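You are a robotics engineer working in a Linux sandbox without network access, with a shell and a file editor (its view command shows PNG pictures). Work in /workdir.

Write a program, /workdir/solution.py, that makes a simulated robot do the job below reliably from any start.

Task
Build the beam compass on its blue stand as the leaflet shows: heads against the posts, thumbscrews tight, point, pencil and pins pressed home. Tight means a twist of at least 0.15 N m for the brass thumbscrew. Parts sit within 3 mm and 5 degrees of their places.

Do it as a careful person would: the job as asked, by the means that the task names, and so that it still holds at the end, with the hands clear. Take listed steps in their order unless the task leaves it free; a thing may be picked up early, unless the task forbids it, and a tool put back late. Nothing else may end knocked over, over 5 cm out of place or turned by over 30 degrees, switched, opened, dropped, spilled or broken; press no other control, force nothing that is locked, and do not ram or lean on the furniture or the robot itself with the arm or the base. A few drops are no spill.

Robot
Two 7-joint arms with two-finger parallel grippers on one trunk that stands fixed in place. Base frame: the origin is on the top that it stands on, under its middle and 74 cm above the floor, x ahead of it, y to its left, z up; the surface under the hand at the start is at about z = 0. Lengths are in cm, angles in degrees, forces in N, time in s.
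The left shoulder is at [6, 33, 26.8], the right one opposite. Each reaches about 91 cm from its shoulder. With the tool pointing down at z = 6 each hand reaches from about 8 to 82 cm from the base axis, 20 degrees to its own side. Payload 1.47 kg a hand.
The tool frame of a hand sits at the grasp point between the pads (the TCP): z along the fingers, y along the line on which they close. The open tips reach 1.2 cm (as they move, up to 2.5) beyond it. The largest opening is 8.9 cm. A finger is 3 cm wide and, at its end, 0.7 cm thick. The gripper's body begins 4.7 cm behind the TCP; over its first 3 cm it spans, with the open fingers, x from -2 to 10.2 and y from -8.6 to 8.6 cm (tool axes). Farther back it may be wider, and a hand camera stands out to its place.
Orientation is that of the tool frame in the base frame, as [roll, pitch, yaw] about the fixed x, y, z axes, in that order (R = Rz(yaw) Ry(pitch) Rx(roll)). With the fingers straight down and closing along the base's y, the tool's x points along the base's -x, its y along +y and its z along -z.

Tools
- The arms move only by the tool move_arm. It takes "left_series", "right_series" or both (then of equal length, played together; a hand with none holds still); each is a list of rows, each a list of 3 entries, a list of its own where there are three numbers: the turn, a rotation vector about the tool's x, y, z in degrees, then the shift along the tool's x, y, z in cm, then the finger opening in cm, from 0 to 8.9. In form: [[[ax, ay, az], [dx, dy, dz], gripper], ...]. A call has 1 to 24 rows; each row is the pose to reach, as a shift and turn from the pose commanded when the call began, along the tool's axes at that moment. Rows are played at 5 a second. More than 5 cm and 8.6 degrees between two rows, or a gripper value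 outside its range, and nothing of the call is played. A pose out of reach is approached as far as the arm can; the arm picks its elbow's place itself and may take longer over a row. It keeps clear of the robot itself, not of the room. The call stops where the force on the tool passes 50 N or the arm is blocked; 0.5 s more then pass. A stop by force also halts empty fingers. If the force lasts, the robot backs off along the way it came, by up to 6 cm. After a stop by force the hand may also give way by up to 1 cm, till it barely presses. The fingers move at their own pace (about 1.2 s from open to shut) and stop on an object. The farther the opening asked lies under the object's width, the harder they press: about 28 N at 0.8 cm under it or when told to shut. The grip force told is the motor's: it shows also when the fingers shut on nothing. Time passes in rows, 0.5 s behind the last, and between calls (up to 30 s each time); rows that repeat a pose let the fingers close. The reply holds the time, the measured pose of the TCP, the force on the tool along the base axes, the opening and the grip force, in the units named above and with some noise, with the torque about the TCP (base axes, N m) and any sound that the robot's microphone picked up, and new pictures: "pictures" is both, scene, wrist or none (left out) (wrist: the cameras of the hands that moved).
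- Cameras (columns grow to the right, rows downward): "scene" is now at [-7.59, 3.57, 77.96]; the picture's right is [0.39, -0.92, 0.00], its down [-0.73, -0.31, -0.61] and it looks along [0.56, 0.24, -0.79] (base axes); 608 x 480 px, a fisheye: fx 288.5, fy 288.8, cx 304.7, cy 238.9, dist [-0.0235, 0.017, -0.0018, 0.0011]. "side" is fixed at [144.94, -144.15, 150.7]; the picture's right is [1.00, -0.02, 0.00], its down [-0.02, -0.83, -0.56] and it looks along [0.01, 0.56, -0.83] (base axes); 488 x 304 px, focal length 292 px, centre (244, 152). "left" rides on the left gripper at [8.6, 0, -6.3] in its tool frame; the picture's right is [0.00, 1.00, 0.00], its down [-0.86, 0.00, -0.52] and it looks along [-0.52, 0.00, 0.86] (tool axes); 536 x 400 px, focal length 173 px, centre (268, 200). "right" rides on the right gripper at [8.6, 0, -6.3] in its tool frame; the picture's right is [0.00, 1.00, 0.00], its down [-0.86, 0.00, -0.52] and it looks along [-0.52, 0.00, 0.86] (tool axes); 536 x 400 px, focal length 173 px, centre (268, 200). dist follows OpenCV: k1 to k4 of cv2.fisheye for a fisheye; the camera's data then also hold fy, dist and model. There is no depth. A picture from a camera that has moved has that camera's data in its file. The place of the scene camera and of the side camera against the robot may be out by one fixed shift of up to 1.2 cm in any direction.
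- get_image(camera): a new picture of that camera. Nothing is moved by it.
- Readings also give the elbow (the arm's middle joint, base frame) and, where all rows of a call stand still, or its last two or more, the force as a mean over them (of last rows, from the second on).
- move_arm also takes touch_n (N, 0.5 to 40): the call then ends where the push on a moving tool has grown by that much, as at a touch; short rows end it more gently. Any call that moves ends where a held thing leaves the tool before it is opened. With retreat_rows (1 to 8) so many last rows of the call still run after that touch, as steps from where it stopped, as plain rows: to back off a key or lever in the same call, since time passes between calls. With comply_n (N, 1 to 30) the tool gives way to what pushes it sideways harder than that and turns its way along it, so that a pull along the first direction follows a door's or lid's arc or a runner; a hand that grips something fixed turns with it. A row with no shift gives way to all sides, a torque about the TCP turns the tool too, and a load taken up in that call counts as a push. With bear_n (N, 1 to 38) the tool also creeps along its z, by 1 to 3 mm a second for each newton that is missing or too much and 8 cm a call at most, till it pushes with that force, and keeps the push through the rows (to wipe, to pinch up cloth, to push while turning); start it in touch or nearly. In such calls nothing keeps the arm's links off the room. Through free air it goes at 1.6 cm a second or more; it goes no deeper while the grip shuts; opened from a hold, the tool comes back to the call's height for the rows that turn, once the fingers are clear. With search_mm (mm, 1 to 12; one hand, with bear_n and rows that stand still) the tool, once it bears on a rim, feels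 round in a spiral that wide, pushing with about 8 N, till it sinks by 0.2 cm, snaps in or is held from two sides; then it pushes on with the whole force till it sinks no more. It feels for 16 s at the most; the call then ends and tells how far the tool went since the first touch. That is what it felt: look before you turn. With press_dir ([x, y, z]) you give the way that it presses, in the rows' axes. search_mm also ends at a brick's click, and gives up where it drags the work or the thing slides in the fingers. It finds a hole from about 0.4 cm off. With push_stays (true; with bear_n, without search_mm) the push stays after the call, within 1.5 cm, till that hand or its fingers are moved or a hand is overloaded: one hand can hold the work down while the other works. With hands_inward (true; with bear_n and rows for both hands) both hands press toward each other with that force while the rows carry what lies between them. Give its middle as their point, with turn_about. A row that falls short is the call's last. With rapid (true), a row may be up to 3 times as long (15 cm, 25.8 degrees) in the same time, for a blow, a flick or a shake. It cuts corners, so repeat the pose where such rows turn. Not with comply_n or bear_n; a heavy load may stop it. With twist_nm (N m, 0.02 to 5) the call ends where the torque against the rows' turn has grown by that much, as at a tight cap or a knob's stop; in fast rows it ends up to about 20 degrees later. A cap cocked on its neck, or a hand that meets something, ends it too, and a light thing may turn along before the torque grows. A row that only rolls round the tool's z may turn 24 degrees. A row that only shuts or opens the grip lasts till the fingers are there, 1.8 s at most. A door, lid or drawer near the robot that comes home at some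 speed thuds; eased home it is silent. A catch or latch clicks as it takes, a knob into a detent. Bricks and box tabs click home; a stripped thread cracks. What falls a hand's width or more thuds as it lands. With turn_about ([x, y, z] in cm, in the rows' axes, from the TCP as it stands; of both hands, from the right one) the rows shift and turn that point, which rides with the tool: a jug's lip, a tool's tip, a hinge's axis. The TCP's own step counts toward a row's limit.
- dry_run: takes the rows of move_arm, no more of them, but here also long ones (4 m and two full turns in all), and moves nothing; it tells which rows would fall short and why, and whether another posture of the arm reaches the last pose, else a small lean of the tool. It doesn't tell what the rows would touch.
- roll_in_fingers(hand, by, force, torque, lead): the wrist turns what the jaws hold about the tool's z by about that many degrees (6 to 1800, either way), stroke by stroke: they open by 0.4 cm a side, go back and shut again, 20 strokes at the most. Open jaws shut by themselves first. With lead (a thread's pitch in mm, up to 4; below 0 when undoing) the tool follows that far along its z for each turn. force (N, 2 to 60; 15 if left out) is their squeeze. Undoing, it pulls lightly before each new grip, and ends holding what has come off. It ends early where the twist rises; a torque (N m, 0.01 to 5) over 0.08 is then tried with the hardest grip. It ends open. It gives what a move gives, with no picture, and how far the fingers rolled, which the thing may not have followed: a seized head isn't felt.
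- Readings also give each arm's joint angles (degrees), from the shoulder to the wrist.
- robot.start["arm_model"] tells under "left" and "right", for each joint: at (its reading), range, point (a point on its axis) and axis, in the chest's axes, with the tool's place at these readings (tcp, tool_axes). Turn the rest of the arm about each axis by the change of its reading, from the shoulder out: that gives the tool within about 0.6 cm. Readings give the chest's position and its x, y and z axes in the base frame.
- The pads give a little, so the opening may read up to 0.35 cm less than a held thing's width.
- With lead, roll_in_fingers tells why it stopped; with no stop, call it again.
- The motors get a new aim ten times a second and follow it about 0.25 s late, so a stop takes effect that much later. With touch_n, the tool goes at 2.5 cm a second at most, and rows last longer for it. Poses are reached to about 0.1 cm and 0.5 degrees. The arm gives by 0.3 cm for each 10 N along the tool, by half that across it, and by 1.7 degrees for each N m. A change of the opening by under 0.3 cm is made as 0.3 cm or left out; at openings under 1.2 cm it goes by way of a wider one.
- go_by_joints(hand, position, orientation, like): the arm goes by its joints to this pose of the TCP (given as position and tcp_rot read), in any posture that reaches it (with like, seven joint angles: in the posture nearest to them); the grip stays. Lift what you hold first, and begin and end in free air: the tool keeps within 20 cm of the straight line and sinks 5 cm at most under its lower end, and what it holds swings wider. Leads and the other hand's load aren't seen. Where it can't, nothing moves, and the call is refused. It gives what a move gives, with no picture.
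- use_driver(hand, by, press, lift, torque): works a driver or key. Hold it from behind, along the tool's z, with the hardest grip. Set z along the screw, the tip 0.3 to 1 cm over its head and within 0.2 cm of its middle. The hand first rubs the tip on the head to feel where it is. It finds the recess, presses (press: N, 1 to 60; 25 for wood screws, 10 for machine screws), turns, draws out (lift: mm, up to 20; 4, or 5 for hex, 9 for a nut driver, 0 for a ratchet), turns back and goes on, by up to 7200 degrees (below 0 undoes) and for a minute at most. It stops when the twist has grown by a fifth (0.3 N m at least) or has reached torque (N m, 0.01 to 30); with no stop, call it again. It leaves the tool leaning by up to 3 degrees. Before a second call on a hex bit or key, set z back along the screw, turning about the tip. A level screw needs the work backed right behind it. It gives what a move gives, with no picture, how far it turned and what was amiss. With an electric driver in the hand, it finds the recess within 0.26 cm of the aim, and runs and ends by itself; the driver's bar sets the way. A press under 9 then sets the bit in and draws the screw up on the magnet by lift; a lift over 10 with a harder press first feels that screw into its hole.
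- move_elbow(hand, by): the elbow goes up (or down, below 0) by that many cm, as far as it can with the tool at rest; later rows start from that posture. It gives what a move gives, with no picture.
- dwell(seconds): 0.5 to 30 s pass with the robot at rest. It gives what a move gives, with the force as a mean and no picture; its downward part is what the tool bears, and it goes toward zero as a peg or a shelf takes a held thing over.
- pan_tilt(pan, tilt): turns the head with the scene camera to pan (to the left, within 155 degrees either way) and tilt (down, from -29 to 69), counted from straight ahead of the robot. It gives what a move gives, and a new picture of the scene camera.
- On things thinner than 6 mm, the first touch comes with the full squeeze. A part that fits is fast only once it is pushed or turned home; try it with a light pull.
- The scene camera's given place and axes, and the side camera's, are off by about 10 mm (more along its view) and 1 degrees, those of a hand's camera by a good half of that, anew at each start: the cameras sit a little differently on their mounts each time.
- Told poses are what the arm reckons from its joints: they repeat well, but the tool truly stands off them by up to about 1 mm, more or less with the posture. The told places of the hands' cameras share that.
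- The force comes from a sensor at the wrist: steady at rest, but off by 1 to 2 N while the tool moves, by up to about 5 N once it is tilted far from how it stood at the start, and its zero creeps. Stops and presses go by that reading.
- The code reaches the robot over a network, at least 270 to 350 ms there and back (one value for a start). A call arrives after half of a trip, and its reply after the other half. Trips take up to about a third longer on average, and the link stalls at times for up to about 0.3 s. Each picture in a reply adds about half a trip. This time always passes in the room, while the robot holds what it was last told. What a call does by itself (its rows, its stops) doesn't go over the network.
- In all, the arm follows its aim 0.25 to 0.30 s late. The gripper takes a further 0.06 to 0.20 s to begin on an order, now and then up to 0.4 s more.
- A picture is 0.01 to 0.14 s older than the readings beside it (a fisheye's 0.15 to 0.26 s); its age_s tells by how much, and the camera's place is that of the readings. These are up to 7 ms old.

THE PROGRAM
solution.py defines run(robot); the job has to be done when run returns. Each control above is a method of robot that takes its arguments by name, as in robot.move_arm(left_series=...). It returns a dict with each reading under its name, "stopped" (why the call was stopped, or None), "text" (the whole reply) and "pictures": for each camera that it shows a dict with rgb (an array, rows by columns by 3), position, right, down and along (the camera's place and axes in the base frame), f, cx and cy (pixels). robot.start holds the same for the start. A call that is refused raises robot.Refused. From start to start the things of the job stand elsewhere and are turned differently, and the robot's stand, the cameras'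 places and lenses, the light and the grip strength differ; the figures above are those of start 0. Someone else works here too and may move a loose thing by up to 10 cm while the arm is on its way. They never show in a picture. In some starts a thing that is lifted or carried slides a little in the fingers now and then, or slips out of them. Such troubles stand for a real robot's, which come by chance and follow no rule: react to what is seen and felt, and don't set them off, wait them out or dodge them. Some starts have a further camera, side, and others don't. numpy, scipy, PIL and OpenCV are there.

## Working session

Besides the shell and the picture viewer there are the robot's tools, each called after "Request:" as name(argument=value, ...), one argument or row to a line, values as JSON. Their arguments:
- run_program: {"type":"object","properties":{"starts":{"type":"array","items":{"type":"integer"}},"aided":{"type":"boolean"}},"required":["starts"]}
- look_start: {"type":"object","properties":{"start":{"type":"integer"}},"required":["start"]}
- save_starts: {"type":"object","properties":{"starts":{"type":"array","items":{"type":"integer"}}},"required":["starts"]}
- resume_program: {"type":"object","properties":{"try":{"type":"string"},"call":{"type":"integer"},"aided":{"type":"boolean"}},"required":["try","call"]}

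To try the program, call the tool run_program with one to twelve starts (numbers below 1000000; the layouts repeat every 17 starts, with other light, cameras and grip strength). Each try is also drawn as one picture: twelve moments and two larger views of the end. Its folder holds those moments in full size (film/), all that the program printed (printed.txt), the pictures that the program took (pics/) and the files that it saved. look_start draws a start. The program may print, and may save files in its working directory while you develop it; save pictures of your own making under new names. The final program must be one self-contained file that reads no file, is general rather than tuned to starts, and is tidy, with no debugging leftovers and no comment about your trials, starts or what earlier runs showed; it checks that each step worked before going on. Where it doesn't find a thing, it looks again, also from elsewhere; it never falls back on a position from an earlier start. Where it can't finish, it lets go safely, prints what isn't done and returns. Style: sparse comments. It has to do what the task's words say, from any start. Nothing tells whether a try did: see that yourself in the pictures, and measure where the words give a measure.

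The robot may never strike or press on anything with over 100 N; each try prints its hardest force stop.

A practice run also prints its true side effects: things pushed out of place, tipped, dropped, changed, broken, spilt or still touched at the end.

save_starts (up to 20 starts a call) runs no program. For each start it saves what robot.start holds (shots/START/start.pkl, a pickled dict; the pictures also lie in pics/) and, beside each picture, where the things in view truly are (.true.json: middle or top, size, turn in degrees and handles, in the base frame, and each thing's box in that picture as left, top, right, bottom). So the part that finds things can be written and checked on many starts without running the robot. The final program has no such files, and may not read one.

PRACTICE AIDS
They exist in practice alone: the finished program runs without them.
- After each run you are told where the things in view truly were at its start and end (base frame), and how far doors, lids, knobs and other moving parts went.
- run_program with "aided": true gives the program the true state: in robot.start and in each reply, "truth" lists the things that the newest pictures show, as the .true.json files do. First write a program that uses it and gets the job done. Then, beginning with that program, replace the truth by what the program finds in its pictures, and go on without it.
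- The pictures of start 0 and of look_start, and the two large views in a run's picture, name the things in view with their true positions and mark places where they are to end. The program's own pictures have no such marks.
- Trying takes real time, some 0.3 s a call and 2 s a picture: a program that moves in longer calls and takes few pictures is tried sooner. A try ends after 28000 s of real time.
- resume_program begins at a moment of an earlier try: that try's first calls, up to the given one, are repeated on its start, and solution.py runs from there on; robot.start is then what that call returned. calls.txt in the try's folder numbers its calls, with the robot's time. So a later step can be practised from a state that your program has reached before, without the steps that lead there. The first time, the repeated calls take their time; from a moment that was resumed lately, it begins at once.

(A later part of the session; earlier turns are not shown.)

```bash
cd /workdir && grep -v "^   shot" runs/031_start2/trace.txt | sed -n '22,250p' | cut -c1-190
```

```text
== step seat_beam the beam t=46 cpu 12 real 78
      sight 0.47 0.47 0.43 0.00 beam [ 54.13   5.05   1.82   0.     0.36 179.89] m=0.47 [14, 15] err [0.13 0.06 0.02] tilt 0
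   plan the beam 0.4s ('pick', array([54.13,  5.06,  4.67]), array([-180.  ,    0.23,   89.89]), 'put z', array([-0.,  0., -1.]), 'x', array([-0., -1., -0.]), 'grip', array([0.  , 0.  , 2.84
      confirm d=[-0.04  0.01  0.05] beam [ 54.08   5.07   1.87   0.    -0.38 179.99] m=0.75 [16] err [0.08 0.06 0.07] tilt 0
      l pick {'touch_n': 5} off [ 0.02 -0.   -0.03] at [54.1   5.05  5.68] F [-0.1 -0.1  0.4] w 2.4   
      l pick {'touch_n': 5} off [ 0.01 -0.01 -0.01] at [54.09  5.04  4.7 ] F [ 0.2 -0.1  0.1] w 2.4   
      confirm d=[-0.    0.01 -0.06] beam [  54.08    5.07    1.81   -0.     -0.   -180.  ] m=0.74 [16, 17] err [0.08 0.07 0.01] tilt 0
      locate d=[ 0.1  -0.03 -0.17] compass stand [39.11  4.97 -0.16 -0.12 -0.14 -0.09] m=0.47 [18, 19] err [ 0.09 -0.02 -0.16] tilt 0
      check_grip d=[ 0.03 -0.01 -0.03] beam [36.01  5.   11.68  1.28  0.08  0.05] m=0.75 [19] err [ 0.01 -0.12  0.18] tilt 0
      l seat_beam {'touch_n': 5, 'comply_n': 1.5} off [ 0.01 -0.01  0.98] at [39.06  5.05  9.85] F [-0.3 -0.4 -0.2] w 1.2  TOUCH 
      l seat_beam {'bear_n': 6, 'comply_n': 1} off [ 0.03 -0.06 -0.08] at [39.09  4.99  9.77] F [-1.7  1.   6.6] w 1.2   
      l seat_beam {'touch_n': 5, 'comply_n': 1.5} off [-0.03  0.12  0.96] at [39.02  4.98  9.83] F [-0.5  0.1  0.6] w 1.2  TOUCH 
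      l seat_beam {'bear_n': 6, 'comply_n': 1} off [-0.   -0.01 -0.04] at [39.02  4.97  9.79] F [0.6 0.2 3.9] w 1.2   
      l seat_beam {'touch_n': 5, 'comply_n': 1.5} off [-0.04 -0.13  1.01] at [39.01  5.13  9.88] F [ 0.1 -0.8  0.5] w 1.2  TOUCH 
      l seat_beam {'bear_n': 6, 'comply_n': 1} off [-0.01 -0.09 -0.11] at [39.    5.04  9.77] F [0.8 0.4 3.6] w 1.2   
      l seat_beam {'touch_n': 5, 'comply_n': 1.5} off [ 0.14 -0.14  2.4 ] at [39.19  4.52 11.27] F [ 0.1  0.  -0.2] w 1.2  TOUCH 
      l seat_beam {'bear_n': 6, 'comply_n': 1} off [ 0.01  0.03 -0.01] at [39.2   4.55 11.26] F [-1.6  1.1  6.3] w 1.2   
      l seat_beam {'touch_n': 5, 'comply_n': 1.5} off [0.04 0.02 1.3 ] at [38.89  4.68 10.17] F [0.2 0.1 0.9] w 1.2  TOUCH 
      l seat_beam {'bear_n': 6, 'comply_n': 1} off [ 0.01 -0.02  0.  ] at [38.9   4.66 10.17] F [0.2 1.  6.3] w 1.2   
      l seat_beam {'touch_n': 5, 'comply_n': 1.5} off [0.02 0.03 1.29] at [38.87  5.49 10.16] F [0.1 0.4 0.7] w 1.2  TOUCH 
      l seat_beam {'bear_n': 6, 'comply_n': 1} off [ 0.01 -0.01  0.  ] at [38.88  5.48 10.16] F [ 0.9 -0.1  5.3] w 1.2   
!! the beam: it does not go down into the posts
      l lay {'touch_n': 3} off [ 0.02 -0.02 -0.02] at [54.13  4.98  5.99] F [ 0.   0.1 -0.3] w 1.2   
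      l lay {'touch_n': 3} off [ 0.09 -0.02  0.64] at [54.2   4.98  4.88] F [0.2 0.2 0.1] w 1.2  TOUCH 
      sight 0.49 0.17 0.10 0.03 beam [ 54.14   4.97   1.82   0.01   0.31 179.88] m=0.49 [20, 21] err [ 0.04 -0.03  0.02] tilt 0
      sight 0.55 red [29.7  30.51  0.87 -0.6   1.07  3.56] m=0.55 [20, 21] err [-0.02  0.01 -0.05] tilt 0
      sight 0.49 0.07 thumbscrew [ 39.03  42.47   1.05  19.92 -71.54  26.69] m=0.49 [20, 21] err [-0.   -0.07 -0.05] tilt 74
      sight 0.31 0.07 0.07 0.07 pencil [48.56 28.01  0.69  0.06  0.8   1.42] m=0.31 [20, 21] err [ 0.01  0.   -0.21] tilt 1
      sight 0.42 0.26 0.22 0.22 stop pin [ 47.69  41.26   1.24 -67.36 -70.87 -67.02] m=0.63 [20, 21] err [ 0.04  0.05 -0.27] tilt 90
      sight 0.47 0.47 0.44 0.11 beam [ 54.2    5.07   1.8   -0.01   0.7  179.99] m=0.47 [22, 23] err [ 0.1   0.08 -0.  ] tilt 0
   plan the beam 0.4s ('pick', array([54.2 ,  5.1 ,  4.64]), array([180.  ,   0.45,  89.99]), 'put z', array([ 0., -0., -1.]), 'x', array([ 0.,  1., -0.]), 'grip', array([0.  , 0.  , 2.84]))
      confirm d=[-0.01  0.01  0.06] beam [ 54.19   5.09   1.86  -0.01  -0.11 179.89] m=0.74 [24] err [0.09 0.09 0.06] tilt 0
      l pick {'touch_n': 5} off [-0.07  0.02 -0.05] at [54.12  5.1   5.65] F [0.  0.  0.3] w 2.4   
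      l pick {'touch_n': 5} off [-0.01  0.   -0.01] at [54.18  5.09  4.69] F [ 0.1  0.  -0.1] w 2.4   
      confirm d=[-0.01  0.   -0.04] beam [ 54.18   5.09   1.82  -0.     0.13 179.9 ] m=0.73 [24, 25] err [0.08 0.09 0.02] tilt 0
      l go {} off [-0.02  0.03 -0.02] at [54.16  5.12 11.64] F [ 0.2 -0.2 -0.2] w 0.0 stopped in row 4 (left hand): the held thing left the tool; the commanded pose is now the measured one  
!! the beam: the left hand was stopped: stopped in row 4 (left hand): the held thing left the tool; the commanded pose is now the measured one
      sight 0.45 0.06 beam [ 54.03   5.06   1.86  -0.02   0.07 179.96] m=0.45 [26, 27] err [ 0.03 -0.04  0.06] tilt 0
      sight 0.43 red [29.74 30.33  0.83 -3.99  0.65  3.92] m=0.55 [26, 27] err [ 0.   -0.06 -0.1 ] tilt 0
      sight 0.49 0.07 thumbscrew [ 39.07  42.47   1.02  19.66 -71.77  25.98] m=0.49 [26, 27] err [ 0.03 -0.06 -0.08] tilt 74
      sight 0.35 0.10 0.06 0.05 pencil [48.62 28.03  0.59 -0.1   0.47  0.52] m=0.35 [26, 27] err [ 0.05  0.03 -0.31] tilt 1
      sight 0.33 0.20 0.20 0.16 stop pin [ 47.77  41.31   1.18 -66.84 -71.22 -66.45] m=0.66 [26, 27] err [ 0.1   0.1  -0.32] tilt 90
      sight 0.46 0.46 0.11 0.09 beam [ 54.09   5.12   1.79   0.     0.22 179.97] m=0.46 [28, 29] err [ 0.09  0.03 -0.01] tilt 0
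   plan the beam 0.3s ('pick', array([54.09,  5.13,  4.63]), array([-180.  ,    0.14,   89.97]), 'put z', array([ 0., -0., -1.]), 'x', array([ 0.,  1., -0.]), 'grip', array([0.  , 0.  , 2.84
      confirm d=[-0.01  0.01  0.06] beam [  54.09    5.13    1.86   -0.      0.14 -179.97] m=0.75 [30] err [0.09 0.03 0.06] tilt 0
      l pick {'touch_n': 5} off [-0.06  0.07 -0.02] at [54.03  5.2   5.68] F [ 0.  -0.2  0.1] w 2.4   
      l pick {'touch_n': 5} off [0.01 0.01 0.  ] at [54.1   5.14  4.7 ] F [-0.1  0.2  0.3] w 2.4   
      confirm d=[-0.02  0.01 -0.03] beam [  54.07    5.14    1.82   -0.     -0.08 -179.9 ] m=0.69 [30, 31] err [0.07 0.04 0.02] tilt 0
      locate d=[-0.04  0.03 -0.07] compass stand [38.87  5.02 -0.14  0.06 -0.31 -0.09] m=0.46 [32, 33] err [ 0.04  0.02 -0.13] tilt 0
      check_grip d=[-0.02 -0.    0.01] beam [  41.91    4.94   11.68    0.17   -0.77 -179.97] m=0.63 [33] err [ 0.11  0.05 -0.02] tilt 0
      l seat_beam {'touch_n': 5, 'comply_n': 1.5} off [0.04 0.01 0.74] at [38.88  5.    9.58] F [-0.1  0.2  0.3] w 1.2  TOUCH 
      l seat_beam {'bear_n': 6, 'comply_n': 1} off [ 0.    0.03 -0.04] at [38.88  5.03  9.54] F [-1.2  1.1  6.3] w 1.2   
      locate d=[ 0.03 -0.01  0.04] compass stand [38.91  5.02 -0.1   0.04 -0.53 -0.13] m=0.46 [34, 35] err [ 0.07  0.01 -0.1 ] tilt 0
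      locate d=[ 0.03 -0.13 -0.03] beam [38.88  4.89  6.57  0.01 -0.43 -0.08] m=0.57 [34, 35] err [ 0.07 -0.11 -0.13] tilt 0
== step slide_head the dark head t=83 cpu 28 real 341
      sight 0.73 0.73 0.15 0.14 dark [ 30.42 -19.33   1.03   0.32   0.49  19.79] m=0.73 [36, 37] err [ 0.01 -0.02  0.12] tilt 0
   plan the dark head 0.4s ('pick', array([ 31.91, -19.72,   3.73]), array([-179.58,   -0.39,  109.79]), 'put z', array([ 0.01,  0.  , -1.  ]), 'x', array([0., 1., 0.]), 'grip', array([ 1.25
      confirm d=[-0.03  0.06 -0.09] dark [ 30.4  -19.29   0.93  -0.08   0.16  20.18] m=0.78 [38] err [-0.02  0.05  0.02] tilt 0
      r pick {'touch_n': 5} off [-0.04  0.02  0.04] at [ 31.84 -19.63   4.68] F [-0.2  0.2  0.3] w 6.48   
      r pick {'touch_n': 5} off [0.04 0.   0.01] at [ 31.92 -19.65   3.65] F [ 0.1 -0.1  0.3] w 6.48   
      confirm d=[ 0.01 -0.   -0.01] dark [ 30.42 -19.29   0.92  -0.13  -0.03  20.28] m=0.77 [38, 39] err [-0.01  0.04  0.02] tilt 0
      l holding {'touch_n': 3} off [-0.03 -0.03  0.66] at [38.8  11.68 10.94] F [-0.6  0.2  1.7] w 0.0  TOUCH 
      l holding {'bear_n': 15, 'push_stays': True, 'comply_n': 1} off [ 0.03 -0.02 -0.02] at [38.83 11.66 10.92] F [ 1.1 -1.6 12.7] w 0.0   
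      check_grip d=[-0.01  0.   -0.01] dark [ 41.84 -13.7    9.79  -0.7   -0.55   0.28] m=0.76 [41] err [-0.02  0.03  0.  ] tilt 1
      locate d=[-0.09  0.07  0.04] compass stand [38.79  5.08 -0.06  0.04 -0.02 -0.11] m=0.53 [40, 41, 42] err [-0.02  0.08 -0.06] tilt 0
      locate d=[-0.02  0.08  0.01] beam [38.8   5.03  6.63 -0.01  0.07 -0.19] m=0.61 [40, 41, 42] err [-0.    0.03 -0.07] tilt 0
      check_grip d=[-0.    0.01  0.01] dark [ 38.8  -13.68   5.73  -0.78  -0.3    0.62] m=0.73 [42] err [-0.06  0.06  0.04] tilt 1
      r slide_head {'touch_n': 7} off [ 0.02 -0.05  0.02] at [ 40.02 -13.04   8.53] F [ 0.   0.  -0.3] w 5.28   
      r slide_head {'touch_n': 7} off [-0.01 -0.62  0.02] at [ 39.99 -12.91   8.53] F [-0.1  0.1 -0.3] w 5.28  TOUCH 
      r slide_head {'touch_n': 7} off [-0.03 -1.6   0.04] at [ 39.97 -12.89   8.55] F [ 0.  -0.6  0.1] w 5.28  TOUCH 
      r slide_head {'touch_n': 7} off [-0.03 -3.09  0.03] at [ 39.97 -12.88   8.55] F [ 0.  -0.5  0.1] w 5.28  TOUCH 
      r slide_head {'touch_n': 7} off [-0.04 -4.59  0.02] at [ 39.97 -12.88   8.55] F [ 0.4 -0.8  0.1] w 5.28  TOUCH 
      r slide_head {'touch_n': 7} off [-0.04 -4.79  0.01] at [ 39.97 -12.88   8.55] F [ 0.3 -0.6  0.1] w 5.28  TOUCH 
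      r slide_head {'touch_n': 7} off [-0.04 -4.71  0.  ] at [ 39.97 -12.86   8.55] F [ 0.2 -0.2 -0.3] w 5.28  TOUCH 
      r slide_head {'touch_n': 7} off [-0.03 -4.71 -0.02] at [ 39.98 -12.86   8.53] F [ 0.   0.1 -0.4] w 5.28  TOUCH 
      r slide_head {'touch_n': 7} off [-0.04 -4.71  0.  ] at [ 39.97 -12.86   8.54] F [ 0.1 -0.1 -0.1] w 5.28  TOUCH 
!! the dark head: it does not slide on to the beam
      r lay {'touch_n': 3} off [ 0.01 -0.03  0.01] at [ 31.92 -19.74   4.89] F [-0.1 -0.1  0. ] w 5.28   
      r lay {'touch_n': 3} off [ 0.04 -0.01  0.56] at [ 31.95 -19.72   3.67] F [-0.2 -0.2  0.4] w 5.28  TOUCH 
      sight 0.67 0.35 0.25 0.22 dark [ 30.39 -19.32   0.96  -0.43   0.58  20.3 ] m=0.67 [43, 44, 45, 46, 47] err [-0.02  0.03  0.04] tilt 0
      sight 0.63 0.23 0.16 0.12 thumbscrew [ 32.64 -31.78   1.14  76.73 -42.97 101.16] m=0.61 [43, 44, 45, 46, 47] err [-0.   -0.01  0.01] tilt 74
      sight 0.67 0.25 0.21 0.08 steel [ 48.51 -17.93   0.85  -0.15  -0.55  -0.5 ] m=0.32 [43, 44, 45, 46, 47] err [-0.03 -0.02 -0.05] tilt 1
      sight 0.68 0.42 0.30 0.27 stop pin [ 40.73 -31.42   1.5   94.89 -48.62  94.45] m=0.71 [43, 44, 45, 46, 47] err [-0.04 -0.01 -0.  ] tilt 90
      sight 0.74 0.30 0.23 0.18 dark [ 30.43 -19.3    0.93  -0.02   0.42  19.93] m=0.74 [48, 49] err [0.02 0.02 0.02] tilt 0
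   plan the dark head 0.4s ('pick', array([ 31.92, -19.67,   3.63]), array([-179.59,   -0.05,  109.93]), 'put z', array([-0., -0., -1.]), 'x', array([ 0.,  1., -0.]), 'grip', array([ 1.25, -
      confirm d=[ 0.01  0.01 -0.01] dark [ 30.47 -19.31   0.91  -0.25  -0.09  20.41] m=0.80 [50] err [0.03 0.03 0.01] tilt 0
      r pick {'touch_n': 5} off [-0.03  0.03 -0.03] at [ 31.9  -19.63   4.59] F [0.  0.  0.3] w 6.51   
      r pick {'touch_n': 5} off [-0.02  0.03  0.02] at [ 31.91 -19.63   3.64] F [-0.2  0.2  0.5] w 6.51   
      confirm d=[-0.01 -0.   -0.01] dark [ 30.46 -19.31   0.89  -0.05  -0.14  20.43] m=0.75 [50, 51] err [ 0.02  0.03 -0.01] tilt 0
      l holding {'touch_n': 3} off [ 0.02 -0.01  0.49] at [38.86 11.74 10.93] F [-0.2 -0.1  0.7] w 0.0  TOUCH 
      l holding {'bear_n': 15, 'push_stays': True, 'comply_n': 1} off [ 0.02 -0.03 -0.01] at [38.88 11.71 10.92] F [ 0.1 -0.8 14.9] w 0.0   
      check_grip d=[-0.    0.02  0.01] dark [ 41.92 -13.62   9.97  -0.17  -0.11   0.26] m=0.77 [53] err [0.07 0.09 0.07] tilt 0
      locate d=[-0.08  0.03 -0.14] compass stand [38.76  5.07 -0.08 -0.09 -0.11  0.05] m=0.53 [52, 53, 54] err [-0.05 -0.02 -0.08] tilt 0
      locate d=[ 0.03  0.04 -0.03] beam [38.79  5.08  6.57 -0.31 -0.05  0.02] m=0.55 [52, 53, 54] err [-0.01 -0.02 -0.13] tilt 0
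      check_grip d=[-0.    0.01  0.01] dark [ 38.78 -13.69   5.95  -0.22  -0.02   0.19] m=0.76 [54] err [-0.07  0.03 -0.05] tilt 0
      r slide_head {'touch_n': 7} off [0.02 0.03 0.02] at [ 40.06 -12.86   8.59] F [-0.5 -0.5  0. ] w 5.31   
      r slide_head {'touch_n': 7} off [ 0.02 -0.64  0.02] at [ 40.06 -12.83   8.59] F [-0.4 -0.2  0.3] w 5.31  TOUCH 
      r slide_head {'touch_n': 7} off [ 0.03 -1.63  0.  ] at [ 40.06 -12.82   8.58] F [ 0.1  0.3 -0.1] w 5.31  TOUCH 
      r slide_head {'touch_n': 7} off [ 0.04 -3.07  0.01] at [ 40.08 -12.76   8.58] F [ 0.1  0.1 -0.3] w 5.31  TOUCH 
      r slide_head {'touch_n': 7} off [ 0.04 -4.54  0.01] at [ 40.08 -12.73   8.57] F [0.2 0.4 0. ] w 5.31  TOUCH 
      r slide_head {'touch_n': 7} off [ 0.03 -4.76  0.  ] at [ 40.08 -12.74   8.56] F [0.1 0.  0.9] w 5.28  TOUCH 
      r slide_head {'touch_n': 7} off [ 0.02 -4.67 -0.01] at [ 40.08 -12.71   8.56] F [0.1 0.3 0.1] w 5.28  TOUCH 
      r slide_head {'touch_n': 7} off [ 0.01 -4.68 -0.02] at [ 40.07 -12.71   8.55] F [-0.1  0.2  0.2] w 5.28  TOUCH 
      r slide_head {'touch_n': 7} off [ 0.01 -4.68 -0.02] at [ 40.07 -12.71   8.55] F [-0.2  0.4  0.2] w 5.28  TOUCH 
!! the dark head: it does not slide on to the beam
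      r lay {'touch_n': 3} off [-0.01 -0.    0.01] at [ 31.9  -19.66   4.91] F [-0.2  0.  -0.2] w 5.28   
      r lay {'touch_n': 3} off [ 0.01 -0.03  0.53] at [ 31.92 -19.69   3.66] F [ 0.1 -0.1  0.1] w 5.28  TOUCH 
      sight 0.66 0.65 0.32 0.29 dark [ 30.38 -19.38   0.86  -0.3    0.27  20.53] m=0.64 [55, 56, 57, 58] err [-0.04 -0.03 -0.04] tilt 0
      sight 0.64 0.23 0.15 0.11 thumbscrew [ 32.67 -31.7    1.26  76.33 -43.11 100.89] m=0.62 [55, 56, 57, 58] err [0.02 0.07 0.14] tilt 73
      sight 0.65 0.25 0.09 0.09 steel [ 48.44 -17.82   0.83   0.29   0.     0.35] m=0.35 [55, 56, 57, 58] err [-0.06  0.06 -0.07] tilt 1
      sight 0.68 0.40 0.32 0.28 stop pin [ 40.72 -31.35   1.65  94.95 -48.56  94.47] m=0.71 [55, 56, 57, 58] err [-0.04  0.06  0.14] tilt 90
      sight 0.74 0.74 0.19 0.18 dark [ 30.43 -19.37   0.96   0.43   0.44  19.96] m=0.74 [59, 60] err [ 0.02 -0.05  0.05] tilt 0
   plan the dark head 0.4s ('pick', array([ 31.92, -19.75,   3.66]), array([-179.65,   -0.49,  109.96]), 'put z', array([-0., -0., -1.]), 'x', array([-0.,  1., -0.]), 'grip', array([ 1.25, -
      confirm d=[ 0.03  0.01 -0.02] dark [ 30.48 -19.38   0.93  -0.13   0.04  20.52] m=0.82 [61] err [ 0.05 -0.04  0.03] tilt 0
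      r pick {'touch_n': 5} off [-0.02 -0.02 -0.  ] at [ 31.93 -19.75   4.64] F [-0.1  0.1  0.4] w 6.51   
      r pick {'touch_n': 5} off [-0.02 -0.03  0.06] at [ 31.93 -19.76   3.7 ] F [-0.1  0.1  0.2] w 6.51   
      confirm d=[-0.01 -0.01 -0.01] dark [ 30.46 -19.38   0.92  -0.04   0.03  20.47] m=0.76 [61, 62] err [ 0.04 -0.05  0.01] tilt 0
      l holding {'touch_n': 3} off [ 0.08 -0.03  0.5 ] at [38.93 11.75 10.95] F [0.1 0.2 0.4] w 0.0  TOUCH 
      l holding {'bear_n': 15, 'push_stays': True, 'comply_n': 1} off [ 0.   -0.01 -0.02] at [38.93 11.74 10.93] F [ 0.1 -0.3 14.8] w 0.0   
      check_grip d=[-0.    0.05  0.01] dark [ 41.93 -13.55  10.02  -0.46   0.11   0.76] m=0.76 [64] err [0.08 0.08 0.02] tilt 0
      locate d=[-0.06  0.04 -0.14] compass stand [38.78  5.11 -0.07  0.03  0.02  0.01] m=0.51 [63, 64, 65] err [-0.02  0.01 -0.07] tilt 0
      locate d=[-0.01  0.02  0.04] beam [38.81  5.12  6.63  0.01  0.03  0.02] m=0.56 [63, 64, 65] err [ 0.01  0.02 -0.07] tilt 0
      check_grip d=[0.   0.01 0.01] dark [ 38.85 -13.55   5.99  -0.53   0.2    0.24] m=0.75 [65] err [ 0.01  0.07 -0.01] tilt 0
      r slide_head {'touch_n': 7} off [-0.02  0.    0.03] at [ 40.04 -12.98   8.57] F [-0.2  0.   0.4] w 5.31   
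      r slide_head {'touch_n': 7} off [ 0.01 -0.58  0.03] at [ 40.07 -12.86   8.58] F [-0.3  0.3  0.5] w 5.28  TOUCH 
      r slide_head {'touch_n': 7} off [ 0.01 -1.57  0.  ] at [ 40.06 -12.85   8.57] F [0.  0.2 0.4] w 5.28  TOUCH 
      r slide_head {'touch_n': 7} off [-0.02 -3.08 -0.02] at [ 40.04 -12.86   8.56] F [ 0.   0.1 -0.2] w 5.28  TOUCH 
      r slide_head {'touch_n': 7} off [-0.02 -4.58 -0.01] at [ 40.04 -12.86   8.56] F [0.1 0.2 0.2] w 5.28  TOUCH 
      r slide_head {'touch_n': 7} off [-0.01 -4.77 -0.01] at [ 40.04 -12.85   8.56] F [-0.2  0.3  0.5] w 5.28  TOUCH 
      r slide_head {'touch_n': 7} off [-0.02 -4.7  -0.03] at [ 40.03 -12.84   8.55] F [0.1 0.2 0.4] w 5.28  TOUCH 
      r slide_head {'touch_n': 7} off [-0.02 -4.69 -0.03] at [ 40.03 -12.83   8.55] F [0.  0.  0.4] w 5.28  TOUCH 
      r slide_head {'touch_n': 7} off [-0.01 -4.7  -0.05] at [ 40.04 -12.83   8.54] F [ 0.  -0.1 -0.1] w 5.28  TOUCH 
!! the dark head: it does not slide on to the beam
      r lay {'touch_n': 3} off [-0.03  0.   -0.04] at [ 31.93 -19.83   4.86] F [0.3 0.2 0. ] w 5.28   
      r lay {'touch_n': 3} off [ 0.01 -0.01  0.52] at [ 31.97 -19.84   3.65] F [ 0.  -0.1  0.4] w 5.28  TOUCH 
      sight 0.63 0.33 0.24 0.24 dark [ 30.47 -19.51   1.     0.06   0.41  19.95] m=0.62 [66, 67, 68] err [-0.05  0.02  0.09] tilt 0
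      sight 0.61 0.25 0.14 0.11 thumbscrew [ 32.75 -31.73   1.43  76.29 -42.97 101.38] m=0.59 [66, 67, 68] err [0.1  0.05 0.32] tilt 73
      sight 0.56 0.12 0.08 0.07 steel [ 48.54 -17.78   0.76   0.29  -0.23   0.16] m=0.30 [66, 67, 68] err [-0.07  0.1  -0.14] tilt 1
      sight 0.62 0.35 0.32 0.29 stop pin [ 40.76 -31.37   1.8   95.2  -48.19  94.93] m=0.64 [66, 67, 68] err [0.   0.05 0.29] tilt 90
      sight 0.73 0.65 0.25 0.15 dark [ 30.52 -19.47   0.84   0.1   -0.2   19.53] m=0.73 [69, 70] err [-0.01  0.05 -0.05] tilt 0
   plan the dark head 0.4s ('pick', array([ 31.98, -19.86,   3.56]), array([179.79,  -0.07, 109.53]), 'put z', array([-0., -0., -1.]), 'x', array([ 0.,  1., -0.]), 'grip', array([ 1.25, -0.8
      confirm d=[-0.   -0.05  0.05] dark [ 30.53 -19.54   0.89  -0.24  -0.28  19.96] m=0.80 [71] err [-0.01 -0.01 -0.01] tilt 0
      r pick {'touch_n': 5} off [-0.03  0.01 -0.04] at [ 31.94 -19.89   4.57] F [-0.1  0.4  0.4] w 6.51   
      r pick {'touch_n': 5} off [-0.02  0.01 -0.  ] at [ 31.96 -19.89   3.61] F [0.1 0.2 0.3] w 6.51   
      confirm d=[ 0.    0.02 -0.  ] dark [ 30.53 -19.52   0.88   0.14  -0.28  20.17] m=0.74 [71, 72] err [-0.    0.01 -0.01] tilt 0
      l holding {'touch_n': 3} off [0.08 0.01 0.46] at [38.99 11.81 10.95] F [-0.1  0.2  0.3] w 0.0  TOUCH 
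      l holding {'bear_n': 15, 'push_stays': True, 'comply_n': 1} off [ 0.02 -0.05 -0.02] at [39.01 11.76 10.93] F [ 1.8 -1.2 11.8] w 0.0   
      check_grip d=[-0.    0.02  0.01] dark [ 41.94 -13.59  10.01  -0.21  -0.03  -0.24] m=0.78 [74] err [0.09 0.01 0.01] tilt 0
      locate d=[-0.07  0.05 -0.13] compass stand [38.81  5.16 -0.01  0.08 -0.   -0.07] m=0.50 [73, 74, 75] err [ 0.01  0.05 -0.01] tilt 0
      locate d=[ 0.01 -0.01  0.02] beam [38.85  5.15  6.7  -0.05  0.05 -0.03] m=0.52 [73, 74, 75] err [ 0.05  0.05 -0.  ] tilt 0
      check_grip d=[-0.  0.  0.] dark [ 38.88 -13.56   6.01  -0.38   0.11  -0.22] m=0.75 [75] err [-0.06  0.05  0.  ] tilt 0
      r slide_head {'touch_n': 7} off [-0.   -0.02  0.01] at [ 40.09 -12.91   8.63] F [ 0.2  0.  -0.4] w 5.31   
      r slide_head {'touch_n': 7} off [-0.01 -0.04  0.02] at [ 40.08 -12.23   8.62] F [-0.1  0.1 -0.2] w 5.31   
      r slide_head {'touch_n': 7} off [-0.   -0.05 -0.04] at [ 40.09 -11.24   8.55] F [ 0.4 -0.3 -0.2] w 5.31   
      r slide_head {'touch_n': 7} off [-0.03 -1.3  -0.01] at [ 40.07 -10.99   8.57] F [ 0.6  0.5 -0.5] w 5.28  TOUCH 
      r slide_head {'touch_n': 7} off [-0.01  0.01  0.04] at [40.1  -8.18  8.6 ] F [-1.5  0.1 -0.2] w 5.28   
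      r slide_head {'touch_n': 7} off [0.01 0.06 0.04] at [40.1  -6.73  8.58] F [-0.7  0.2 -0.1] w 5.28   
      r slide_head {'touch_n': 7} off [ 0.03 -0.52  0.02] at [40.11 -6.21  8.55] F [ 0.  -0.7  0.4] w 5.28  TOUCH 
      locate d=[ 0.   -0.02  0.07] compass stand [38.82  5.14  0.06  0.1  -0.05 -0.02] m=0.54 [76, 77] err [0.02 0.03 0.06] tilt 0
      locate d=[-0.02 -0.01 -0.03] dark [38.83 -5.34  5.89 -0.21  0.59 -0.78] m=0.71 [76, 77] err [-0.01  0.04 -0.02] tilt 1
== step slide_head the red head t=735 cpu 85 real 1285
      sight 0.60 0.60 red [29.71 30.53  0.83 -0.78 -0.26  1.87] m=0.60 [78, 79] err [-0.05 -0.01 -0.07] tilt 0
   plan the red head 0.4s ('pick', array([30.92, 31.46,  3.54]), array([179.75,   0.78,  91.87]), 'put z', array([-0., -0., -1.]), 'x', array([-0.,  1., -0.]), 'grip', array([1.25, 0.85, 2.7
      confirm d=[-0.02  0.   -0.04] red [29.67 30.55  0.8  -0.2   0.25  1.99] m=0.71 [80] err [-0.07 -0.   -0.1 ] tilt 0
      l pick {'touch_n': 5} off [ 0.03 -0.   -0.02] at [30.94 31.45  4.49] F [0.1 0.1 0.5] w 6.48   
      l pick {'touch_n': 5} off [-0.06 -0.02  0.02] at [30.84 31.43  3.53] F [0.2 0.1 0.2] w 6.48   
      confirm d=[-0.01  0.02  0.04] red [29.66 30.58  0.85  0.13  0.26  1.85] m=0.68 [80, 81] err [-0.08  0.01 -0.06] tilt 0
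      r holding {'touch_n': 3} off [ 0.06 -0.01  0.53] at [38.87 -1.59 10.95] F [-0.2  0.   0.9] w 0.0  TOUCH 
      r holding {'bear_n': 15, 'push_stays': True, 'comply_n': 1} off [ 0.    0.01 -0.01] at [38.87 -1.58 10.94] F [ 0.1  0.8 13.7] w 0.0   
      check_grip d=[-0.05  0.04 -0.01] red [41.85 23.8  10.   -0.17  0.46  0.28] m=0.72 [83] err [ 0.01 -0.09 -0.11] tilt 0
      locate d=[ 0.06  0.04 -0.16] compass stand [38.87  5.17 -0.1   0.09  0.03 -0.12] m=0.44 [82, 83, 84] err [ 0.07  0.06 -0.1 ] tilt 0
      locate d=[ 0. -0. -0.] beam [38.91  5.16  6.61 -0.06  0.08 -0.07] m=0.27 [82, 83, 84] err [ 0.11  0.06 -0.09] tilt 0
      check_grip d=[-0.    0.01  0.01] red [38.7  23.79  5.96 -0.05  0.36  0.2 ] m=0.71 [84] err [-0.04 -0.01 -0.05] tilt 0
      l slide_head {'touch_n': 7} off [-0.02  0.13 -0.04] at [40.2  23.26  8.5 ] F [-0.6  3.3  0.7] w 5.28   
      l slide_head {'touch_n': 7} off [-0.03 -0.05 -0.04] at [40.18 22.38  8.53] F [-3.   2.1  1.3] w 5.28   
      l slide_head {'touch_n': 7} off [ 0.03  0.01 -0.01] at [40.19 21.44  8.6 ] F [-2.   1.4 -1.6] w 5.28   
      l slide_head {'touch_n': 7} off [0.06 0.01 0.04] at [40.18 19.94  8.61] F [ 0.2  0.5 -0.2] w 5.28   
      l slide_head {'touch_n': 7} off [-0.01 -0.01 -0.02] at [40.11 18.42  8.55] F [ 0.6  0.6 -0.2] w 5.28   
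      l slide_head {'touch_n': 7} off [ 0.03  0.   -0.  ] at [40.16 17.03  8.56] F [ 0.3  0.4 -0.2] w 5.28   
      l slide_head {'touch_n': 7} off [-0.04  0.4  -0.02] at [40.09 16.33  8.54] F [0.2 0.6 0.2] w 5.28  TOUCH 
      locate d=[-0.02 -0.1  -0.  ] compass stand [38.85  5.06 -0.1   0.03 -0.02 -0.11] m=0.50 [85, 86] err [ 0.05 -0.04 -0.1 ] tilt 0
      locate d=[ 0.05  0.06 -0.07] red [38.8  15.47  5.73 -0.04  0.63  0.07] m=0.63 [85, 86] err [-0.03 -0.12 -0.18] tilt 1
== step tighten the right thumbscrew t=830 cpu 88 real 1477
      sight 0.61 0.60 0.18 0.16 thumbscrew [ 32.68 -31.84   1.16  75.85 -42.35 102.16] m=0.61 [87, 88] err [ 0.04 -0.06  0.07] tilt 73
   plan the right thumbscrew 1.9s ('pick', array([ 35.19, -35.89,   3.53]), array([179.64, -73.25, 122.14]), 'put z', array([-0.01, -0.  , -1.  ]), 'x', array([ 0.49, -0.87, -0.  ]), 'grip',
      confirm d=[ 0.03 -0.05 -0.  ] thumbscrew [ 32.71 -31.9    1.15  37.08  66.37 -49.75] m=0.58 [89] err [ 0.07 -0.11  0.06] tilt 73
      r pick {'touch_n': 5} off [0.   0.03 0.01] at [ 35.72 -36.73   3.83] F [-0.1 -0.4 -0.2] w 3.6   
      r pick {'touch_n': 5} off [ 0.02  0.   -0.06] at [ 35.23 -35.94   3.47] F [ 0.1 -0.4  0.1] w 3.6   
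      confirm d=[-0.09  0.12 -0.1 ] thumbscrew [ 32.62 -31.78   1.05  37.18  66.23 -49.89] m=0.61 [89, 90] err [-0.02  0.01 -0.04] tilt 73
      l holding {'touch_n': 3} off [ 0.01 -0.02  0.64] at [38.87 11.74 10.92] F [-0.4  0.6  1. ] w 0.0  TOUCH 
      l holding {'bear_n': 15, 'push_stays': True, 'comply_n': 1} off [ 0.01 -0.   -0.01] at [38.88 11.74 10.91] F [ 1.4 -1.2 12.3] w 0.0   
      check_grip d=[0.01 0.05 0.03] thumbscrew [ 36.29  -6.8   13.91   0.5    0.83 119.2 ] m=0.60 [92] err [-0.08  0.11 -0.08] tilt 1
      locate d=[-0.    0.06  0.05] compass stand [38.86  5.11 -0.05 -0.16 -0.09 -0.03] m=0.62 [91, 92, 93] err [ 0.05  0.03 -0.05] tilt 0
      locate d=[-0.08 -0.06 -0.01] dark [38.79 -5.39  5.82  0.14  0.27 -0.5 ] m=0.75 [91, 92, 93] err [ 0.04 -0.    0.01] tilt 0
      check_grip d=[-0.02 -0.01 -0.01] thumbscrew [ 38.89  -5.42  10.51  -0.06   0.87 119.2 ] m=0.53 [93] err [-0.1   0.1  -0.08] tilt 1
      r insert {'touch_n': 2.5} off [-0.03 -0.    0.14] at [39.25 -6.21 14.  ] F [-0.1  0.1  0.5] w 2.31  TOUCH 
      r insert {'bear_n': 5} off [ 0.01  0.01 -0.01] at [39.26 -6.2  13.99] F [-1.4 -1.2  4.9] w 2.31   
      locate d=[-0.03 -0.02  0.01] compass stand [38.81  5.11 -0.03  0.01  0.05 -0.03] m=0.49 [94, 95] err [-0.08  0.01 -0.03] tilt 0
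      locate d=[ 0.02 -0.04 -0.04] dark [38.79 -5.48  5.75 -0.03 -0.11  0.26] m=0.73 [94, 95] err [-0.06  0.03 -0.15] tilt 0
      inspect d=[-0.02  0.01 -0.07] thumbscrew [38.79 -5.46  8.67  0.42 -0.64  0.26] m=0.56 [94, 95] err [-0.03  0.03 -0.23] tilt 0
      inspect d=[-0.02  0.01 -0.08] thumbscrew [38.79 -5.46  8.67  0.39 -0.61  0.26] m=0.56 [94, 95] err [-0.03  0.03 -0.22] tilt 0
      inspect d=[-0.04  0.    0.27] thumbscrew [38.77 -5.46  8.62  0.5  -0.81  0.26] m=0.57 [94, 95] err [-0.06  0.03 -0.27] tilt 0
      roll 1010.0 7 None [38.72 -5.62 13.51] [-179.1    0.3 -109.9]
      roll 566.0 6 the twist at the wrist rose to the torque asked for [38.79 -5.62 13.33] [179.2  -0.4  86.6]
      locate d=[-0.02 -0.02  0.03] compass stand [38.79  5.09  0.   -0.01  0.19 -0.05] m=0.51 [96, 97] err [ 0.   -0.01  0.  ] tilt 0
      locate d=[ 0.04 -0.15  0.15] dark [38.81 -5.63  5.95 -0.28  0.22 -0.84] m=0.71 [96, 97] err [-0.03 -0.04  0.04] tilt 0
      inspect d=[ 0.    0.   -0.26] thumbscrew [38.83 -5.59  8.44  0.36  0.21 -0.84] m=0.59 [96, 97] err [ 0.03 -0.   -0.05] tilt 0
      inspect d=[ 0.01 -0.   -0.49] thumbscrew [38.83 -5.59  8.46  0.33  0.29 -0.84] m=0.59 [96, 97] err [ 0.04 -0.   -0.03] tilt 0
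      inspect d=[-0.    0.   -0.12] thumbscrew [38.82 -5.59  8.43  0.36  0.16 -0.84] m=0.59 [96, 97] err [ 0.03 -0.   -0.06] tilt 0
== step tighten the left thumbscrew t=918 cpu 92 real 1881
      sight 0.54 0.54 0.06 thumbscrew [ 39.03  42.46   1.13  19.85 -71.78  26.24] m=0.54 [98, 99] err [-0.01 -0.07  0.02] tilt 73
   plan the left thumbscrew 2.0s ('pick', array([35.66, 40.45,  3.94]), array([ 179.85,  -16.31, -149.23]), 'put z', array([-0.86, -0.5 ,  0.01]), 'x', array([0.01, 0.  , 1.  ]), 'grip', arr
      confirm d=[-0.01 -0.01 -0.04] thumbscrew [ 39.01  42.46   1.1   20.1  -71.88  26.51] m=0.51 [100] err [-0.02 -0.09 -0.01] tilt 73
      l pick {'touch_n': 5} off [0.02 0.02 0.01] at [35.91 40.59  4.87] F [0.3 0.1 0.4] w 3.6   
      l pick {'touch_n': 5} off [-0.02  0.02  0.01] at [35.63 40.45  3.9 ] F [0.5 0.2 0.5] w 3.6   
      confirm d=[ 0.03  0.02 -0.01] thumbscrew [ 39.04  42.48   1.09  20.2  -71.99  26.56] m=0.41 [100, 101] err [ 0.01 -0.07 -0.03] tilt 73
      r holding {'touch_n': 3} off [0.   0.04 0.55] at [38.82 -1.57 10.93] F [-0.3 -0.5  0.8] w 0.0  TOUCH 
      r holding {'bear_n': 15, 'push_stays': True, 'comply_n': 1} off [ 0.06  0.06 -0.  ] at [38.88 -1.51 10.93] F [-0.7  0.1 14.6] w 0.0   
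      check_grip d=[-0.03 -0.03  0.02] thumbscrew [39.92 19.64 13.88  0.37  0.75 29.99] m=0.32 [103] err [0.25 0.13 0.38] tilt 4
      locate d=[ 0.08 -0.04  0.03] compass stand [38.86  5.06  0.03  0.06  0.22 -0.16] m=0.39 [102, 103, 104] err [ 0.08 -0.05  0.03] tilt 0
      locate d=[-0.05  0.05 -0.09] red [38.83 15.53  5.76 -0.16 -0.21 -0.71] m=0.75 [102, 103, 104] err [-0.03 -0.08 -0.04] tilt 0
      check_grip d=[-0.01 -0.01  0.01] thumbscrew [38.77 15.53 10.57  0.44  1.02 29.97] m=0.31 [104] err [0.21 0.13 0.37] tilt 4
      l insert {'touch_n': 2.5} off [-0.02 -0.    1.3 ] at [40.2  16.37 14.44] F [ 4.7 -3.2  2.4] w 2.31  TOUCH 
      l insert {'bear_n': 5} off [0.01 0.   0.  ] at [40.21 16.37 14.44] F [ 4.8 -3.   4.4] w 2.31   
      l insert {'touch_n': 2.5} off [0.08 0.01 1.29] at [40.15 16.38 14.43] F [ 4.5 -3.3  2.2] w 2.31  TOUCH 
      l insert {'bear_n': 5} off [0. 0. 0.] at [40.15 16.38 14.43] F [ 4.7 -3.   4.5] w 2.31   
      l insert {'touch_n': 2.5} off [ 0.05 -0.01  1.28] at [40.42 16.36 14.42] F [ 4.3 -3.   2.5] w 2.31  TOUCH 
      l insert {'bear_n': 5} off [-0.  0.  0.] at [40.42 16.36 14.42] F [ 4.5 -2.8  4.6] w 2.31   
      l insert {'touch_n': 2.5} off [ 0.05 -0.    1.32] at [40.2  16.5  14.46] F [ 4.8 -3.2  2.6] w 2.31  TOUCH 
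```

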